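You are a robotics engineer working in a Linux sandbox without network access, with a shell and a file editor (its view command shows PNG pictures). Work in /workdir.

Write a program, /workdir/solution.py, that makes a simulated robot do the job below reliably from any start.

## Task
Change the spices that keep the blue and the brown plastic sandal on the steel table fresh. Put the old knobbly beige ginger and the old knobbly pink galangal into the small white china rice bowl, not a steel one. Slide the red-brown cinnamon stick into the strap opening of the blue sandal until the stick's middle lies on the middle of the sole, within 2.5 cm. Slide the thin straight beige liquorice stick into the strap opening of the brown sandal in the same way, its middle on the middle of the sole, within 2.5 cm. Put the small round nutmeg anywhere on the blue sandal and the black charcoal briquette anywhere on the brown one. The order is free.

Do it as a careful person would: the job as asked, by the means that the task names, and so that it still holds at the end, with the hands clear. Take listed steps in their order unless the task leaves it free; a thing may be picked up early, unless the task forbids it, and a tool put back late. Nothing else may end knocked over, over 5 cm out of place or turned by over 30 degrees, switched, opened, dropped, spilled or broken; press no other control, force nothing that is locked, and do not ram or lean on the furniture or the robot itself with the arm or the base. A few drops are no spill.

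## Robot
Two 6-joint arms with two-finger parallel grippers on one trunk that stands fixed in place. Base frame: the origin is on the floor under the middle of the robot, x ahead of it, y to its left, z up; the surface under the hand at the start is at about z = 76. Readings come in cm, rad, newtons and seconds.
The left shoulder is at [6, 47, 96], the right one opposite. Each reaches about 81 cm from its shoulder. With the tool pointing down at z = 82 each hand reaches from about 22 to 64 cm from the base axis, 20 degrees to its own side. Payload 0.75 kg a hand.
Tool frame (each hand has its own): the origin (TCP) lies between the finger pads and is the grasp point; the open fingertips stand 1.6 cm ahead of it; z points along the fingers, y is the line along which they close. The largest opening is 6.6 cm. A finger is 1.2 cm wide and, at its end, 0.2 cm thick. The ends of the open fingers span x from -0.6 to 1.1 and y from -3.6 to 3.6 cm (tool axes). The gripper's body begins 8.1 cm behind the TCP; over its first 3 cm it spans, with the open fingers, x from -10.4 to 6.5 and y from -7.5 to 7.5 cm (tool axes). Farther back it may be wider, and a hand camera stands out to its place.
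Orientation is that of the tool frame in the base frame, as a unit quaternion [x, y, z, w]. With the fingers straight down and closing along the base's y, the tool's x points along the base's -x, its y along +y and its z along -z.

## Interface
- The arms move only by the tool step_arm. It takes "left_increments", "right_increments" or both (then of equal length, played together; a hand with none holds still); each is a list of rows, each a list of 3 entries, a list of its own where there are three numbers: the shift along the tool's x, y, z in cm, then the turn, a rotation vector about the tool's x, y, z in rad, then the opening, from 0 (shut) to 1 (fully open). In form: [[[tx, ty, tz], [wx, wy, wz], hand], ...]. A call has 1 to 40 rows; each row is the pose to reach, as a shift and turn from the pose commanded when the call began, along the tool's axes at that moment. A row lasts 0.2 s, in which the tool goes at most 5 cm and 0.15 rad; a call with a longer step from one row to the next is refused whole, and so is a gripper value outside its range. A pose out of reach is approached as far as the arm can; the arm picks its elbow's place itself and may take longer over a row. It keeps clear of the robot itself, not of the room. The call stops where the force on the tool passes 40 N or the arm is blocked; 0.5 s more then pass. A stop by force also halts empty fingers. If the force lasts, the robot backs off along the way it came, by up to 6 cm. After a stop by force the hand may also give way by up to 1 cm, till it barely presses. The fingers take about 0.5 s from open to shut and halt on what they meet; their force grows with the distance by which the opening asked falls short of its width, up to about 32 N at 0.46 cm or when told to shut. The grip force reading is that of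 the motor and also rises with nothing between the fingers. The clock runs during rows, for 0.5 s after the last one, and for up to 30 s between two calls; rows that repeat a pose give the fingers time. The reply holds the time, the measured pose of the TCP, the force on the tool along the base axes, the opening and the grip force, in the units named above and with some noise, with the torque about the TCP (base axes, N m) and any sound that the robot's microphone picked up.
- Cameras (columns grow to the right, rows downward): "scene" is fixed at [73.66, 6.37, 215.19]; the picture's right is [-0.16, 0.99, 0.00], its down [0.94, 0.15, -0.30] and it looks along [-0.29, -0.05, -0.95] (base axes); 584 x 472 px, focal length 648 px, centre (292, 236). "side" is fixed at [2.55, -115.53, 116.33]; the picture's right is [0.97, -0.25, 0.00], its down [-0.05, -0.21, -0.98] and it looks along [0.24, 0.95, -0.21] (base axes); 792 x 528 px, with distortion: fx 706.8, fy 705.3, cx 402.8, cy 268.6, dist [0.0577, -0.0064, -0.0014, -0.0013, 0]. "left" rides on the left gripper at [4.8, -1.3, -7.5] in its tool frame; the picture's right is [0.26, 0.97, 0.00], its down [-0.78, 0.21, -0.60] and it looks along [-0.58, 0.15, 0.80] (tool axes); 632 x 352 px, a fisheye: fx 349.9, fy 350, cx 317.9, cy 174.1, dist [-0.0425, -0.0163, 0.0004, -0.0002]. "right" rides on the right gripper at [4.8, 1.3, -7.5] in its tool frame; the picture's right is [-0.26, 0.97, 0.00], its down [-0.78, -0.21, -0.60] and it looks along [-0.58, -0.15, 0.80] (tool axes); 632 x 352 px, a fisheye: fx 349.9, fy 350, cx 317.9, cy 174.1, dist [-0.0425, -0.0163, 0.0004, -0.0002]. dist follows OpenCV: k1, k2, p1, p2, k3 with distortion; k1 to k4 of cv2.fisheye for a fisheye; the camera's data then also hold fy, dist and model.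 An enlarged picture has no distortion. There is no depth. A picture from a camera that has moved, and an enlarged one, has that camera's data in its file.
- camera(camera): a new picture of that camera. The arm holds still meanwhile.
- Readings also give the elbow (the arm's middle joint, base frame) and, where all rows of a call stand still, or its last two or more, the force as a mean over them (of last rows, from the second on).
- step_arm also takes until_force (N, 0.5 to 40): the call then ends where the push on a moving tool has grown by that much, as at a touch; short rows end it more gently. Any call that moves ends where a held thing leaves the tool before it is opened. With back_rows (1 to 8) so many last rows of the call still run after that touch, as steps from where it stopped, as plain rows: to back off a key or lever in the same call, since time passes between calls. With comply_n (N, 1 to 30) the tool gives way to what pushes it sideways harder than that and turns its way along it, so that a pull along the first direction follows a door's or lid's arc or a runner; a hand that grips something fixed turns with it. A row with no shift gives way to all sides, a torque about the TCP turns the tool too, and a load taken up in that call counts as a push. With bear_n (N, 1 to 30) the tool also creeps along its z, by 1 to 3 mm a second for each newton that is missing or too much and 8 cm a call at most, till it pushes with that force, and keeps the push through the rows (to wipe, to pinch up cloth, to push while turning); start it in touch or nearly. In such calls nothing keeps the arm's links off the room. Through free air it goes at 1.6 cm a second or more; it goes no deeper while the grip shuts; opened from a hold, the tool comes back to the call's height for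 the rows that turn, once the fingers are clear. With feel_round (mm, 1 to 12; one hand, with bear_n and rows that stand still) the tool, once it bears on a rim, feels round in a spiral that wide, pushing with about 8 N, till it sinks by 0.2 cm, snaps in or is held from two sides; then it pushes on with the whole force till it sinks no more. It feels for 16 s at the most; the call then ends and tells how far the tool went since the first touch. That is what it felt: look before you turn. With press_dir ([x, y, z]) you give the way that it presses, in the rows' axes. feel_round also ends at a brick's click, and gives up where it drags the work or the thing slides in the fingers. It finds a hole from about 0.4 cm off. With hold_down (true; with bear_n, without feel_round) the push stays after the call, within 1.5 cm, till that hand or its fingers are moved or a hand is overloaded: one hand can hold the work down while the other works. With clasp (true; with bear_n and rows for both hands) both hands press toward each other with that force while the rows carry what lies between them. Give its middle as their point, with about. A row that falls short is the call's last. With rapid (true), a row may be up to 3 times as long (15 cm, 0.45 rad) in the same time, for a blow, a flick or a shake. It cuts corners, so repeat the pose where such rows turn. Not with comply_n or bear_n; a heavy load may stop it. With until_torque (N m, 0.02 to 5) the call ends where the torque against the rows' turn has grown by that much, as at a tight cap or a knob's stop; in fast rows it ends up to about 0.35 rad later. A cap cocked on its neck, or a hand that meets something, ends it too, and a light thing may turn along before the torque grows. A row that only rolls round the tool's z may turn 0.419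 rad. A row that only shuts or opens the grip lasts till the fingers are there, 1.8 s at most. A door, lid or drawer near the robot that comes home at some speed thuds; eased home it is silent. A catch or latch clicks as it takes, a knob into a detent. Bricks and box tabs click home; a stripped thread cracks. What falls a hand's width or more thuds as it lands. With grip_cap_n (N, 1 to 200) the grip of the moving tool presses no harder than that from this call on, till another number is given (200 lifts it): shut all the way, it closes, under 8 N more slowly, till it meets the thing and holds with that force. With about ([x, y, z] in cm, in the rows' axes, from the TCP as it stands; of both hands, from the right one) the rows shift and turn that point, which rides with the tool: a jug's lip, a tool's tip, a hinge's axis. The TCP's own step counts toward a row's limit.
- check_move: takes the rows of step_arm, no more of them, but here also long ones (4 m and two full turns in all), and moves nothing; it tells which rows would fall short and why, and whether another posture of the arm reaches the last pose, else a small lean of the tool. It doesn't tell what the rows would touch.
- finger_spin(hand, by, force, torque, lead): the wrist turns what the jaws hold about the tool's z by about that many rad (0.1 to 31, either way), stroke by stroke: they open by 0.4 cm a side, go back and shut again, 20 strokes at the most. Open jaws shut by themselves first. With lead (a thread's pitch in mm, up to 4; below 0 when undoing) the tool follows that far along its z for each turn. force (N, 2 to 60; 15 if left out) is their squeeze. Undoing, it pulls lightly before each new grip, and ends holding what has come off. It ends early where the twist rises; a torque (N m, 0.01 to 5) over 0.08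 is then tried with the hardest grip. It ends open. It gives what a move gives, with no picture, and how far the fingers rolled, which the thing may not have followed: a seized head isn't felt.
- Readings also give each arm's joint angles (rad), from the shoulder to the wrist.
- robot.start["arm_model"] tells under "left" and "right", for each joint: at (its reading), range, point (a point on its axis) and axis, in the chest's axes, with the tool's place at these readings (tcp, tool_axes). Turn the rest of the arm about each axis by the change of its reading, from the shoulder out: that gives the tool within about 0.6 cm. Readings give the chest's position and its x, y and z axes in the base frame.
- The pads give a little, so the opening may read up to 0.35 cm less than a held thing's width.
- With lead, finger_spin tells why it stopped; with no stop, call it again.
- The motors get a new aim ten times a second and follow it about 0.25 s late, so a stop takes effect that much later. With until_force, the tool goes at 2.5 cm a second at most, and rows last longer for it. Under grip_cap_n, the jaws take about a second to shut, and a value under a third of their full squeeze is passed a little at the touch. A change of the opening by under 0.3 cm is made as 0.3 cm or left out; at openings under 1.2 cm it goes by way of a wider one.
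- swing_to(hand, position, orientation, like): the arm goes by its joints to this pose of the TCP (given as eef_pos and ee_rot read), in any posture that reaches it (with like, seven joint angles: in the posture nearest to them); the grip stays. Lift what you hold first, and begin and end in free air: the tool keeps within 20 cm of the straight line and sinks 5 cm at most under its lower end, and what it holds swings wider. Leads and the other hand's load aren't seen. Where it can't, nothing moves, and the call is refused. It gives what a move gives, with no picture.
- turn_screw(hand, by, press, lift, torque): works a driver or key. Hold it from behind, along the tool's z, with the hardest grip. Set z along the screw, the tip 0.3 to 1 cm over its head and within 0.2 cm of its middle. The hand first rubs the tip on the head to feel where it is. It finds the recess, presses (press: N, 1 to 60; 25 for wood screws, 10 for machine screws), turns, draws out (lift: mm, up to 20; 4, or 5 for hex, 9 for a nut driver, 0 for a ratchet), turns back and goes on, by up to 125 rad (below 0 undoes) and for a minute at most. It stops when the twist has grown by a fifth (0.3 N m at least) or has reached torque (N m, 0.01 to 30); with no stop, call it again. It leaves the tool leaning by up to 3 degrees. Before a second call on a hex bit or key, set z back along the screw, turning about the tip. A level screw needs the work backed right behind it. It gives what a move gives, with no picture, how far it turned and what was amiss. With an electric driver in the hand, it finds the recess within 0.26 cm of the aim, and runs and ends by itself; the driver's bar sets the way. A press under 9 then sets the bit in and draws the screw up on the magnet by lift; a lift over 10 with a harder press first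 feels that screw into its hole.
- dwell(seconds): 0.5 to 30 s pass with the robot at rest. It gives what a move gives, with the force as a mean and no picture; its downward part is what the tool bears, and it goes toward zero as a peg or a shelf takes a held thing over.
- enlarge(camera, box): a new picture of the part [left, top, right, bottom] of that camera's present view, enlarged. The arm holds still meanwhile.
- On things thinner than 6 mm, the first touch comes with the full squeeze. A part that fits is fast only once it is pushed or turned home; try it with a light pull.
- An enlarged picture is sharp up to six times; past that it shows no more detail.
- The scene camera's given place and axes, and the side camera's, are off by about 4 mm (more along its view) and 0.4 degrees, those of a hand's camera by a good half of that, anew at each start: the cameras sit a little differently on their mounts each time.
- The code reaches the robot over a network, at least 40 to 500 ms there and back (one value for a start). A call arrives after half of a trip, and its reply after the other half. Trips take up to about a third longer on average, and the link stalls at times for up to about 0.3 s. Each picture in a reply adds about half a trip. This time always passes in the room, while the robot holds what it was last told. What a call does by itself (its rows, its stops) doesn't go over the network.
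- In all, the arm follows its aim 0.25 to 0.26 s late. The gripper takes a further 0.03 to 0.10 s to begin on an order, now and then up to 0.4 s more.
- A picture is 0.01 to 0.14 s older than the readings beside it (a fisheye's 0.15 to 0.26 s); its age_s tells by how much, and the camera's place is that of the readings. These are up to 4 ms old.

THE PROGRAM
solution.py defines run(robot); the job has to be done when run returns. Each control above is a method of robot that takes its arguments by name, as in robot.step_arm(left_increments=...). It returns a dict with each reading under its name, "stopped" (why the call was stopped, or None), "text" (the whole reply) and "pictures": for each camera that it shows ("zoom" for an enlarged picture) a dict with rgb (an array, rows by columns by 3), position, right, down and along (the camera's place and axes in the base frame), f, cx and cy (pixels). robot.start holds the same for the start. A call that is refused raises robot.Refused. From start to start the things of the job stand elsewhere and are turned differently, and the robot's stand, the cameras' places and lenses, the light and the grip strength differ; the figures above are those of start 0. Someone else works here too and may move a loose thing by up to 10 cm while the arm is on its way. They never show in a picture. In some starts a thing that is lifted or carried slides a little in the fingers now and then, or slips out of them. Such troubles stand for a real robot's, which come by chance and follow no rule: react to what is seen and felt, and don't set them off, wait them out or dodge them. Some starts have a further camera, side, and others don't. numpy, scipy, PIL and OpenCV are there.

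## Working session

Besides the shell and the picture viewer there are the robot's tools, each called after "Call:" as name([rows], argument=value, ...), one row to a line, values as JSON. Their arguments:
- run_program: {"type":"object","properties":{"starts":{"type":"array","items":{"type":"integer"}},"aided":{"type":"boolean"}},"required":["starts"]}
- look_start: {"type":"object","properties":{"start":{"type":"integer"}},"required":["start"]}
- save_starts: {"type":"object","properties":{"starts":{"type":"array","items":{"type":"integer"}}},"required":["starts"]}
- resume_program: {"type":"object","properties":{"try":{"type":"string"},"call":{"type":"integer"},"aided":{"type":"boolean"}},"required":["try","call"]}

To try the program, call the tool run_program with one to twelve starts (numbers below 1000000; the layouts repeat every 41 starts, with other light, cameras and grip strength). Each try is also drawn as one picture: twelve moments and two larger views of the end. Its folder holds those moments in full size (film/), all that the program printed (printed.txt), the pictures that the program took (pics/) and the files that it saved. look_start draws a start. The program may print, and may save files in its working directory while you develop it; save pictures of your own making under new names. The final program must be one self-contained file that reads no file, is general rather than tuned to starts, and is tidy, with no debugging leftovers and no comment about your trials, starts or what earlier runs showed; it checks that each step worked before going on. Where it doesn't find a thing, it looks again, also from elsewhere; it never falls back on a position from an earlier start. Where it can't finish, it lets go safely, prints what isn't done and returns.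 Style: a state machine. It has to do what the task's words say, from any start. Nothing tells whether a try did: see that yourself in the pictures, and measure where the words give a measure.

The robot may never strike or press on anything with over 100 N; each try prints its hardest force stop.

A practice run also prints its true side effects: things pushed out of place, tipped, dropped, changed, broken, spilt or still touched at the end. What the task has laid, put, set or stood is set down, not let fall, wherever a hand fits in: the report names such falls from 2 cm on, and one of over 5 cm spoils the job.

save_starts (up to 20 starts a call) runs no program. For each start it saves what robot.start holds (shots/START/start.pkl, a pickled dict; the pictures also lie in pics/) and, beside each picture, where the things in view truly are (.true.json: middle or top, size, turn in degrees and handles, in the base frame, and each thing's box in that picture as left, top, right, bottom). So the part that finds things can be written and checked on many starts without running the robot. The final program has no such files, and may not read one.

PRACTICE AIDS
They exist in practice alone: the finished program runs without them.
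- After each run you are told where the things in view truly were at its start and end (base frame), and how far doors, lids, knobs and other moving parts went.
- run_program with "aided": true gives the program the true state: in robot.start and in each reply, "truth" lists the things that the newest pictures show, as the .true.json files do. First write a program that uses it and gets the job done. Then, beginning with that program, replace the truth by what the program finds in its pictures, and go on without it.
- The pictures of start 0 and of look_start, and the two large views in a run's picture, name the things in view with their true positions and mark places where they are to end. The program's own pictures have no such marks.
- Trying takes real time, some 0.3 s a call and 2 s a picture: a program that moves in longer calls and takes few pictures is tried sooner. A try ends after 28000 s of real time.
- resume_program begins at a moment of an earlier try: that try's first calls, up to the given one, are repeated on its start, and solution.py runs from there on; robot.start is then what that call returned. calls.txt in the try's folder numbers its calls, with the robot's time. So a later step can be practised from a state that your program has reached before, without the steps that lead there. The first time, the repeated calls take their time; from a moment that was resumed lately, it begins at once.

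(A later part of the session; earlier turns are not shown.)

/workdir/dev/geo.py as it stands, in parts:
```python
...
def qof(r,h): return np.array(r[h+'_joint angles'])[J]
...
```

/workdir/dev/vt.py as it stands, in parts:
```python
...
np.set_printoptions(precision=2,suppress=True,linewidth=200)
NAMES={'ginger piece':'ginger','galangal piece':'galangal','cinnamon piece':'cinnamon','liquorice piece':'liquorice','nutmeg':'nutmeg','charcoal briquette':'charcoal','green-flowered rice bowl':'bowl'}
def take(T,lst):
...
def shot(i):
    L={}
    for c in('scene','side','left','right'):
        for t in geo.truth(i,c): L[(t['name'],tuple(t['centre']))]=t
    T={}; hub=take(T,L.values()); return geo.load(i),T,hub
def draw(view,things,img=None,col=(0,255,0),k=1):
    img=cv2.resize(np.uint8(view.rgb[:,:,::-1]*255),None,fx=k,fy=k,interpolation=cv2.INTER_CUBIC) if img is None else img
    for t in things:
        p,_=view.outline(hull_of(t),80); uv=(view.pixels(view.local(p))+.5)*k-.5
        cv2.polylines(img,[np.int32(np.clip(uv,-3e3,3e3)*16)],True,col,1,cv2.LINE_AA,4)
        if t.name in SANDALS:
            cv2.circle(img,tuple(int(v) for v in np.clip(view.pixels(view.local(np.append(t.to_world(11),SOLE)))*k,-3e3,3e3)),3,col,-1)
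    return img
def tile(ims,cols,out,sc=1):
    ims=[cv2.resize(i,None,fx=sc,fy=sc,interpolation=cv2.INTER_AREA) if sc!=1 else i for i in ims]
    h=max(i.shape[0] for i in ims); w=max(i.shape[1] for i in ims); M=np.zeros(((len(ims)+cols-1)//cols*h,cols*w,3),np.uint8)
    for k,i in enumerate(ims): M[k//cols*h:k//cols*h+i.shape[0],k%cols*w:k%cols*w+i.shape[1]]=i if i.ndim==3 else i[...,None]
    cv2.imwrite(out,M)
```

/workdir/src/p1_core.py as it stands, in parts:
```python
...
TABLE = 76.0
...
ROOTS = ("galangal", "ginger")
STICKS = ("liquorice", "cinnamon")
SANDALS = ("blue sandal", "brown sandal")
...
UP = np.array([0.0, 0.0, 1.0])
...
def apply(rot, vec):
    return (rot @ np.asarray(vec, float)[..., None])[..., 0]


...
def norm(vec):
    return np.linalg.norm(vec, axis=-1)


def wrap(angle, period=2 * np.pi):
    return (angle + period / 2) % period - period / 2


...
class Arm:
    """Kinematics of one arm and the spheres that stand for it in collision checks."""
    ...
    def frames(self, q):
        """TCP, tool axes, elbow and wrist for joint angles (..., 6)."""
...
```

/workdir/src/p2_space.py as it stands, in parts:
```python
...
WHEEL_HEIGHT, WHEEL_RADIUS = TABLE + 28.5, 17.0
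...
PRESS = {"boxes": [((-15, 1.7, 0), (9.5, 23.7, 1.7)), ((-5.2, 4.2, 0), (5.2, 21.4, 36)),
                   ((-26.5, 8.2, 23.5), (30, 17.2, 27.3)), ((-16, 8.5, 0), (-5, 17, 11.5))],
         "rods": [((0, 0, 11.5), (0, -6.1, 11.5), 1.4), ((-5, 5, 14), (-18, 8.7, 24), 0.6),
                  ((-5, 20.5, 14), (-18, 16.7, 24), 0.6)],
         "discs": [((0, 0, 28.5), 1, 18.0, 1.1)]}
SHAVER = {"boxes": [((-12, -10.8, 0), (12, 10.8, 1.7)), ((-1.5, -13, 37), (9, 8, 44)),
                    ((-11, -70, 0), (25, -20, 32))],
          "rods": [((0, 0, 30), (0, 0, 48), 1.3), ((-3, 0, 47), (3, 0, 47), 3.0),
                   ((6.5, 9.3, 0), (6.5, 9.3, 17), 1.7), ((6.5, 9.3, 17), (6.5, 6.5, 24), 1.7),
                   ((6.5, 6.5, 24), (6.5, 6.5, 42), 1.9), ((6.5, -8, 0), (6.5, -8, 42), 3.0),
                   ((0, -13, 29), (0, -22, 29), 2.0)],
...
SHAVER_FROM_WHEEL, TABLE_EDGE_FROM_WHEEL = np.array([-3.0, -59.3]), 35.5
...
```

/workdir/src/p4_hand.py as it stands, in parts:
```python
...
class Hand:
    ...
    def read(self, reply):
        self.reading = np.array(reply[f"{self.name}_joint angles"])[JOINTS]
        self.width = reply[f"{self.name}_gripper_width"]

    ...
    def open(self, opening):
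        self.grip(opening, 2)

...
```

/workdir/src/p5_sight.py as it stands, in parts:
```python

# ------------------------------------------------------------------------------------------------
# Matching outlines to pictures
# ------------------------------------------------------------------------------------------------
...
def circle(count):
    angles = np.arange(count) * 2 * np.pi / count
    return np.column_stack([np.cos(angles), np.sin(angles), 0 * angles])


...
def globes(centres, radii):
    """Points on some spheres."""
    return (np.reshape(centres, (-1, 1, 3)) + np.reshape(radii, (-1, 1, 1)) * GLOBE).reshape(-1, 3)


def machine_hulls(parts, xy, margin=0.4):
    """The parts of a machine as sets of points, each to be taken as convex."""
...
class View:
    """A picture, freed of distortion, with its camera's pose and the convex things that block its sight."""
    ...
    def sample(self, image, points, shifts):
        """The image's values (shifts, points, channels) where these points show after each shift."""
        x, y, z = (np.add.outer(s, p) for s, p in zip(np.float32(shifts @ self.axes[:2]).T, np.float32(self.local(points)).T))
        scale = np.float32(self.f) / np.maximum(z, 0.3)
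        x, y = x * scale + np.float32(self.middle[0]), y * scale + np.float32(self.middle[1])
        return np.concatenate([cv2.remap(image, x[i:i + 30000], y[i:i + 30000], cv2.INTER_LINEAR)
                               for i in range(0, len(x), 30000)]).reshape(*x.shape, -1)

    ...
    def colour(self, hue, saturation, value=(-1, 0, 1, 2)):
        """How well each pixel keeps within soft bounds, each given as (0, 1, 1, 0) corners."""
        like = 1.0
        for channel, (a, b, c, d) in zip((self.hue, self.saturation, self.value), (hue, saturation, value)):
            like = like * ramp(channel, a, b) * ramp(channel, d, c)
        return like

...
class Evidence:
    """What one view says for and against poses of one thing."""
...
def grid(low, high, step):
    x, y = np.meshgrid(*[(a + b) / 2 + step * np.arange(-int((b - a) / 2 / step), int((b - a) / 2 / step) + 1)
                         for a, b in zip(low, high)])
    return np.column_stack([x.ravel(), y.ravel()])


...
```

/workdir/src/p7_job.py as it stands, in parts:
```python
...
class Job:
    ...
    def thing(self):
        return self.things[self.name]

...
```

View /workdir/view/a.png

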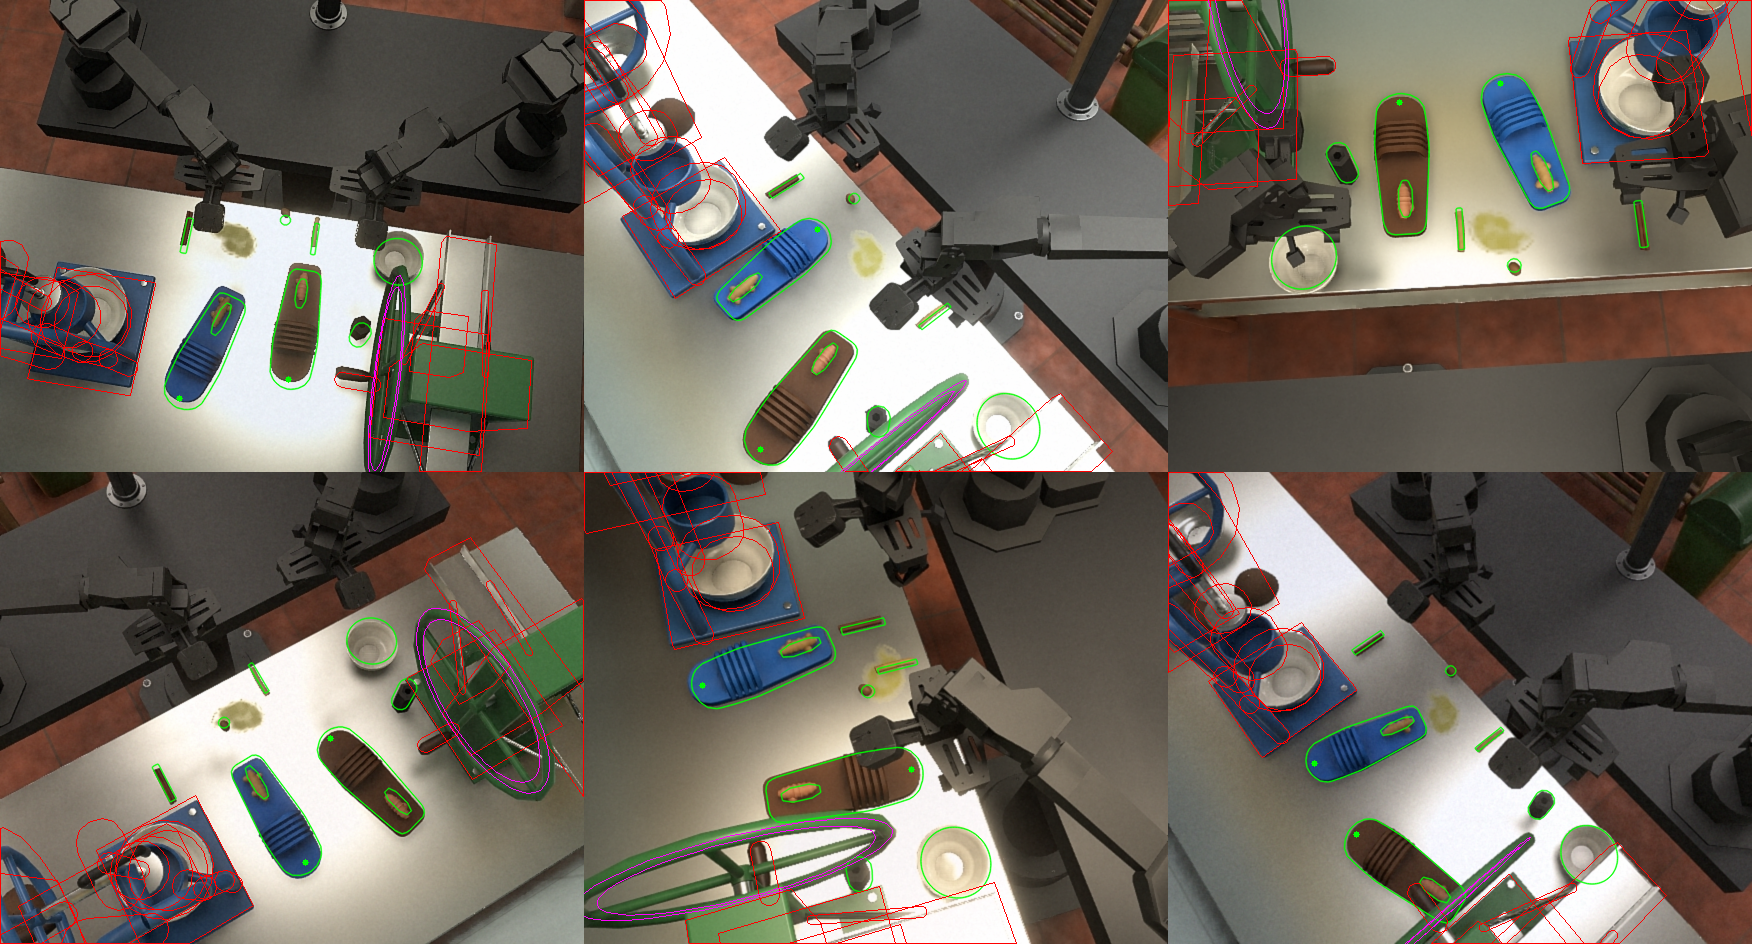

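```bash
cd /workdir && cat > src/p6_eyes.py <<'E'


# ------------------------------------------------------------------------------------------------
# Finding things
# ------------------------------------------------------------------------------------------------

def arm_hulls(arm, q, opening, load=None, whole=True):
    """The fingers and their load, or the whole arm, as convex sets of points."""
    pos, rot, elbow, wrist = arm.frames(q)
    parts = [np.column_stack([(arm.FINGER[:, :3] + (0, opening / 2, 0)) * (1, side, 1), arm.FINGER[:, 3]])
             for side in (-1, 1)]
    parts += [] if load is None else [load + (0, 0, 0, 0.5)]
    parts += [arm.body[:14], arm.body[13:15], arm.body[15:]] if whole else []
    hulls = [globes(pos + apply(rot, part[:, :3]), part[:, 3] + (1.2 if whole else 0.2)) for part in parts]
    return hulls + ([globes([wrist, elbow], 5.0), globes([elbow, arm.shoulder], 5.5)] if whole else [])


def border(low, high, inset, height):
    """Points along the edge of a level rectangle."""
    (x0, y0), (x1, y1) = np.add(low[:2], inset), np.subtract(high[:2], inset)
    corners = np.array([(x0, y0, height), (x1, y0, height), (x1, y1, height), (x0, y1, height), (x0, y0, height)])
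    return np.vstack([np.linspace(a, b, 12, endpoint=False) for a, b in zip(corners, corners[1:])]) + TABLE * UP


def find_wheel(view):
    """Where the press's wheel stands: its green rim and both machines' base plates must fit at once."""
    green, blue = np.float32(view.colour(*GREEN)), np.float32(view.colour(*BLUE))
    rim = np.roll(circle(48), 2, 1)
    probes = [(green, *[rim * (WHEEL_RADIUS + d) + WHEEL_HEIGHT * UP for d in (0, 2.2)])]
    for image, parts, at in ((green, PRESS, (0, 0)), (blue, SHAVER, SHAVER_FROM_WHEEL)):
        probes += [(image, *[border(*parts["boxes"][0], sign * d, 1.0) + (*at, 0) for sign in (1, -1)]) for d in (0.5, 1.2)]
    shifts = grid((40, -30), (90, 70), 0.6)
    for _ in range(2):
        score = np.mean([view.sample(image, inner, shifts).mean((1, 2)) - view.sample(image, outer, shifts).mean((1, 2))
                         for image, inner, outer in probes], 0)
        wheel = shifts[np.argmax(score)]
        shifts = grid(wheel - 0.8, wheel + 0.8, 0.1)
    return wheel, score.max()
E
cat > /tmp/t2.py <<'E'
exec(open('/workdir/dev/vt.py').read())
R={}
ORDER=SANDALS+('bowl',)+ROOTS+('charcoal',)+STICKS+('nutmeg',)
ims=[]
for i in map(int,sys.argv[1:]):
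    t0=time.time()
    s,T,hub=shot(i); v=View(s['pictures']['scene']); w,sc=find_wheel(v)
    v.blockers=machine_hulls(dict(PRESS,discs=[]),w)+machine_hulls(SHAVER,w+SHAVER_FROM_WHEEL)
    for h in('left','right'): v.blockers+=arm_hulls(Arm(h,s),geo.qof(s,h),6.6)
    F={}; line=''; errs=[]
    for n in ORDER:
        t=replace(T[n],x=w[0]-10,y=w[1]-25,yaw=0)
        e=Evidence(v,t,F.values(),w[0]-TABLE_EDGE_FROM_WHEEL-.5)
        ms=fit([e],t,w+(-35,-69),w+(26,23),np.pi,3)
        good=[m for m in ms if norm(m.thing.xy-T[n].xy)<2.5 and (n not in SANDALS or abs(wrap(m.thing.yaw-T[n].yaw))<.5)]
        bad=[m for m in ms if not any(m is g for g in good) and (n in SANDALS or norm(m.thing.xy-T[n].xy)>4)]
        if good: F[n]=good[0].thing; errs.append(F[n].xy-T[n].xy)
        line+=' %s %s|%s'%(n[:3],'%.2f/%.1f'%(good[0].score,good[0].seen) if good else '--------','%.2f'%bad[0].score if bad else '----')
    errs=np.array(errs); md=np.median(errs,0)
    print('%2d'%i,'hub %.2f %.1f'%(sc,norm(w-hub-md)),line,'res %.1f'%norm(errs-md).max(),'%.0fs'%(time.time()-t0),flush=True)
E
python3 /tmp/t2.py $(seq 0 15) > /tmp/o1 2>&1 & python3 /tmp/t2.py $(seq 16 30) > /tmp/o2 2>&1; wait; cat /tmp/o1 /tmp/o2
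```

```text
 0 hub 0.43 0.5  blu 0.42/1.0|0.30 bro 0.37/1.0|0.28 bow 0.45/0.5|0.22 gal 0.52/1.0|0.39 gin 0.57/1.0|0.16 cha 0.70/1.0|0.45 liq 0.77/1.0|0.47 cin 0.33/0.4|0.19 nut 0.69/1.0|0.53 res 0.7 7s
 1 hub 0.47 0.2  blu 0.06/1.0|0.12 bro 0.63/1.0|0.44 bow 0.41/0.7|0.20 gal 0.46/1.0|0.31 gin 0.55/1.0|0.05 cha 0.59/1.0|0.18 liq 0.32/1.0|0.47 cin 0.39/0.5|0.72 nut --------|0.48 res 1.2 7s
 2 hub 0.41 0.3  blu 0.58/1.0|0.45 bro --------|0.09 bow 0.51/0.6|0.25 gal 0.51/1.0|0.55 gin 0.44/1.0|0.16 cha 0.59/1.0|0.34 liq 0.76/1.0|---- cin 0.65/1.0|0.70 nut --------|0.32 res 0.3 6s
 3 hub 0.37 0.3  blu 0.71/1.0|0.47 bro 0.41/1.0|0.31 bow 0.70/0.9|0.27 gal 0.61/1.0|0.54 gin 0.57/1.0|0.25 cha 0.77/1.0|0.35 liq 0.79/1.0|0.35 cin 0.84/1.0|0.67 nut 0.70/1.0|0.49 res 0.2 7s
 4 hub 0.30 0.4  blu 0.72/1.0|0.48 bro 0.58/1.0|0.43 bow 0.35/0.5|0.19 gal 0.62/1.0|0.61 gin 0.52/1.0|0.00 cha 0.51/0.7|0.18 liq --------|0.02 cin 0.77/1.0|0.36 nut 0.73/1.0|0.51 res 0.4 7s
 5 hub 0.34 0.4  blu 0.59/1.0|0.42 bro 0.44/0.7|0.35 bow 0.52/0.6|0.19 gal 0.38/0.8|0.59 gin 0.31/1.0|0.01 cha 0.56/0.8|0.50 liq 0.05/0.1|0.04 cin 0.72/1.0|0.69 nut 0.72/1.0|0.46 res 0.5 7s
 6 hub 0.50 0.5  blu 0.81/1.0|0.48 bro 0.69/1.0|0.47 bow 0.55/0.6|0.28 gal 0.66/1.0|0.40 gin 0.53/1.0|0.26 cha 0.75/1.0|0.39 liq 0.74/1.0|---- cin 0.85/1.0|0.72 nut 0.68/1.0|0.53 res 0.3 7s
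 7 hub 0.45 0.4  blu 0.53/1.0|0.38 bro 0.73/1.0|0.45 bow 0.62/0.7|0.18 gal 0.57/1.0|0.55 gin 0.43/1.0|0.27 cha 0.68/1.0|0.18 liq 0.51/0.8|0.52 cin --------|0.64 nut 0.65/1.0|0.49 res 0.6 7s
 8 hub 0.24 0.4  blu 0.78/1.0|0.47 bro 0.79/1.0|0.47 bow 0.30/0.4|0.16 gal 0.64/1.0|0.37 gin 0.53/1.0|0.36 cha 0.55/0.6|---- liq 0.70/1.0|---- cin 0.47/0.6|0.38 nut 0.71/1.0|0.55 res 0.4 7s
 9 hub 0.47 0.5  blu 0.63/1.0|0.46 bro 0.21/1.0|0.11 bow 0.85/1.0|0.32 gal 0.65/1.0|0.38 gin 0.50/1.0|0.00 cha 0.83/1.0|0.27 liq 0.68/1.0|---- cin 0.80/1.0|0.62 nut --------|0.54 res 0.6 7s
10 hub 0.45 0.2  blu 0.58/1.0|0.43 bro 0.59/0.9|0.40 bow 0.86/1.0|0.16 gal 0.58/1.0|0.45 gin 0.45/1.0|0.28 cha 0.05/0.2|0.11 liq 0.72/1.0|---- cin 0.72/1.0|0.79 nut 0.66/1.0|0.49 res 0.4 7s
11 hub 0.36 0.5  blu 0.52/1.0|0.41 bro 0.17/1.0|0.19 bow 0.19/0.2|0.17 gal --------|0.51 gin 0.48/1.0|0.06 cha 0.43/0.6|0.27 liq 0.69/1.0|---- cin 0.73/1.0|0.72 nut 0.54/1.0|0.21 res 0.8 7s
12 hub 0.52 0.6  blu 0.51/1.0|0.37 bro 0.58/1.0|0.43 bow 0.87/1.0|0.46 gal 0.65/1.0|0.40 gin 0.43/1.0|0.12 cha 0.63/0.9|0.46 liq 0.78/1.0|---- cin 0.81/1.0|0.66 nut 0.62/1.0|0.51 res 0.4 7s
13 hub 0.45 0.1  blu 0.71/0.9|0.42 bro 0.68/1.0|0.49 bow 0.61/0.6|0.13 gal 0.66/1.0|0.49 gin 0.53/1.0|0.15 cha 0.84/1.0|0.14 liq 0.26/0.3|0.05 cin 0.87/1.0|0.80 nut 0.74/1.0|0.46 res 0.4 7s
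14 hub 0.46 0.2  blu 0.45/1.0|0.36 bro 0.73/1.0|0.45 bow --------|0.30 gal 0.54/1.0|0.56 gin 0.43/1.0|0.07 cha 0.74/1.0|0.10 liq 0.75/1.0|---- cin 0.27/1.0|0.61 nut 0.43/1.0|0.48 res 0.5 7s
15 hub 0.53 0.4  blu 0.55/1.0|0.43 bro 0.39/1.0|0.30 bow --------|0.18 gal 0.57/1.0|0.23 gin 0.45/1.0|0.00 cha 0.57/1.0|0.43 liq 0.67/1.0|---- cin 0.38/0.7|0.37 nut --------|0.50 res 0.4 6s
16 hub 0.34 0.2  blu 0.28/1.0|0.18 bro 0.55/1.0|0.39 bow 0.44/0.5|0.25 gal 0.60/1.0|0.43 gin 0.42/1.0|0.13 cha 0.70/1.0|0.29 liq --------|0.35 cin 0.66/1.0|0.68 nut 0.57/1.0|0.51 res 0.6 7s
17 hub 0.41 0.2  blu 0.57/1.0|0.40 bro 0.58/0.9|0.37 bow 0.84/1.0|0.12 gal 0.61/1.0|0.63 gin 0.44/1.0|0.15 cha 0.64/1.0|0.26 liq 0.75/1.0|---- cin 0.89/1.0|0.83 nut 0.73/1.0|0.52 res 0.7 7s
18 hub 0.58 0.1  blu 0.57/1.0|0.41 bro 0.50/1.0|0.33 bow 0.30/0.4|0.14 gal 0.45/1.0|0.46 gin 0.46/1.0|0.02 cha 0.53/1.0|0.15 liq 0.73/1.0|---- cin 0.80/1.0|0.60 nut 0.50/1.0|0.54 res 0.4 6s
19 hub 0.34 0.2  blu 0.66/1.0|0.46 bro 0.50/0.6|0.34 bow 0.49/0.6|0.20 gal --------|0.43 gin 0.45/1.0|0.29 cha 0.73/0.9|0.10 liq 0.70/1.0|---- cin 0.68/1.0|0.50 nut 0.69/1.0|0.53 res 0.4 7s
20 hub 0.40 0.2  blu 0.85/1.0|0.47 bro 0.83/1.0|0.46 bow --------|0.24 gal 0.60/1.0|0.45 gin 0.55/1.0|0.21 cha 0.84/1.0|0.04 liq 0.78/1.0|---- cin 0.77/1.0|0.54 nut 0.66/1.0|0.53 res 0.3 7s
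21 hub 0.36 0.0  blu 0.72/1.0|0.46 bro 0.47/0.6|0.37 bow 0.59/0.7|0.24 gal 0.63/1.0|0.42 gin 0.53/1.0|0.27 cha 0.36/0.7|0.16 liq 0.72/1.0|0.22 cin 0.74/1.0|0.55 nut 0.72/1.0|0.53 res 0.2 7s
22 hub 0.56 0.0  blu 0.49/1.0|0.35 bro 0.39/1.0|0.28 bow 0.51/0.6|0.15 gal 0.55/1.0|0.61 gin 0.50/1.0|0.04 cha 0.38/0.5|0.36 liq 0.74/1.0|0.21 cin 0.74/0.9|0.51 nut 0.46/1.0|0.53 res 0.3 7s
23 hub 0.44 0.6  blu 0.38/0.5|0.33 bro 0.45/0.6|0.34 bow 0.28/0.3|0.17 gal --------|0.37 gin 0.33/0.4|---- cha 0.46/0.7|0.05 liq --------|0.04 cin 0.78/1.0|0.26 nut --------|0.50 res 0.5 7s
24 hub 0.37 0.2  blu --------|0.00 bro 0.51/1.0|0.37 bow 0.50/0.6|0.26 gal --------|0.59 gin 0.52/1.0|0.23 cha 0.38/1.0|0.48 liq 0.79/1.0|0.40 cin 0.72/1.0|0.75 nut 0.65/0.8|0.51 res 0.3 7s
25 hub 0.50 0.3  blu 0.63/1.0|0.46 bro 0.40/1.0|0.31 bow --------|0.14 gal 0.47/1.0|0.28 gin 0.50/1.0|0.00 cha 0.66/1.0|0.35 liq 0.56/1.0|---- cin --------|0.32 nut --------|0.46 res 0.4 7s
26 hub 0.48 0.8  blu 0.46/1.0|0.32 bro 0.58/1.0|0.22 bow 0.62/0.7|0.18 gal 0.60/1.0|0.51 gin 0.41/1.0|0.27 cha 0.39/1.0|0.16 liq 0.70/1.0|0.52 cin 0.80/1.0|0.51 nut 0.64/1.0|0.56 res 0.4 7s
27 hub 0.46 0.3  blu 0.54/1.0|0.36 bro 0.55/1.0|0.34 bow 0.62/0.8|0.17 gal 0.53/1.0|0.60 gin 0.42/1.0|0.16 cha 0.73/1.0|0.17 liq 0.48/0.6|---- cin --------|0.81 nut 0.67/1.0|0.52 res 0.7 7s
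28 hub 0.45 0.1  blu 0.53/1.0|0.39 bro 0.77/1.0|0.47 bow 0.63/0.8|0.18 gal 0.53/1.0|0.40 gin 0.41/1.0|0.21 cha 0.81/1.0|0.27 liq 0.74/1.0|---- cin 0.87/1.0|0.55 nut 0.52/1.0|0.52 res 0.3 7s
29 hub 0.41 0.0  blu 0.74/1.0|0.45 bro 0.59/1.0|0.43 bow 0.54/0.6|0.23 gal 0.62/1.0|0.37 gin 0.51/1.0|0.26 cha 0.72/1.0|0.00 liq 0.77/1.0|0.44 cin 0.77/1.0|0.82 nut 0.70/1.0|0.53 res 0.4 7s
30 hub 0.47 0.3  blu 0.38/1.0|0.31 bro 0.55/1.0|0.40 bow --------|0.25 gal --------|0.50 gin 0.37/1.0|0.25 cha 0.51/1.0|0.20 liq 0.75/1.0|---- cin 0.75/1.0|0.60 nut 0.43/1.0|0.35 res 0.3 6s
```

```bash
cd /workdir && cat > /tmp/t3.py <<'E'
exec(open('/workdir/dev/vt.py').read())
ims=[]
for i,n in [a.split(':') for a in sys.argv[1:]]:
    n=[k for k in COLOURS|{'bowl':0} if k.startswith(n)][0]
    s,T,hub=shot(int(i)); v=View(s['pictures']['scene']); w,sc=find_wheel(v)
    v.blockers=machine_hulls(dict(PRESS,discs=[]),w)+machine_hulls(SHAVER,w+SHAVER_FROM_WHEEL)
    for h in('left','right'): v.blockers+=arm_hulls(Arm(h,s),geo.qof(s,h),6.6)
    t=replace(T[n],x=w[0]-10,y=w[1]-25,yaw=0)
    e=Evidence(v,t,[] if n in SANDALS else [T[k] for k in SANDALS],w[0]-TABLE_EDGE_FROM_WHEEL-.5)
    ms=fit([e],t,w+(-35,-69),w+(26,23),np.pi,3)
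    ims.append(draw(v,[m.thing for m in ms])); L=e.image[...,1]
    ims.append(np.uint8(np.dstack([np.abs(L)*255,np.abs(L)*255,np.abs(L)*255+(1-e.image[...,0])*90])))
tile(ims,4,'/workdir/view/a.png',.8)
E
python3 /tmp/t3.py 1:blu 24:blu 2:bro 9:bro 17:cin 13:cin
```

```text
(no output)
```

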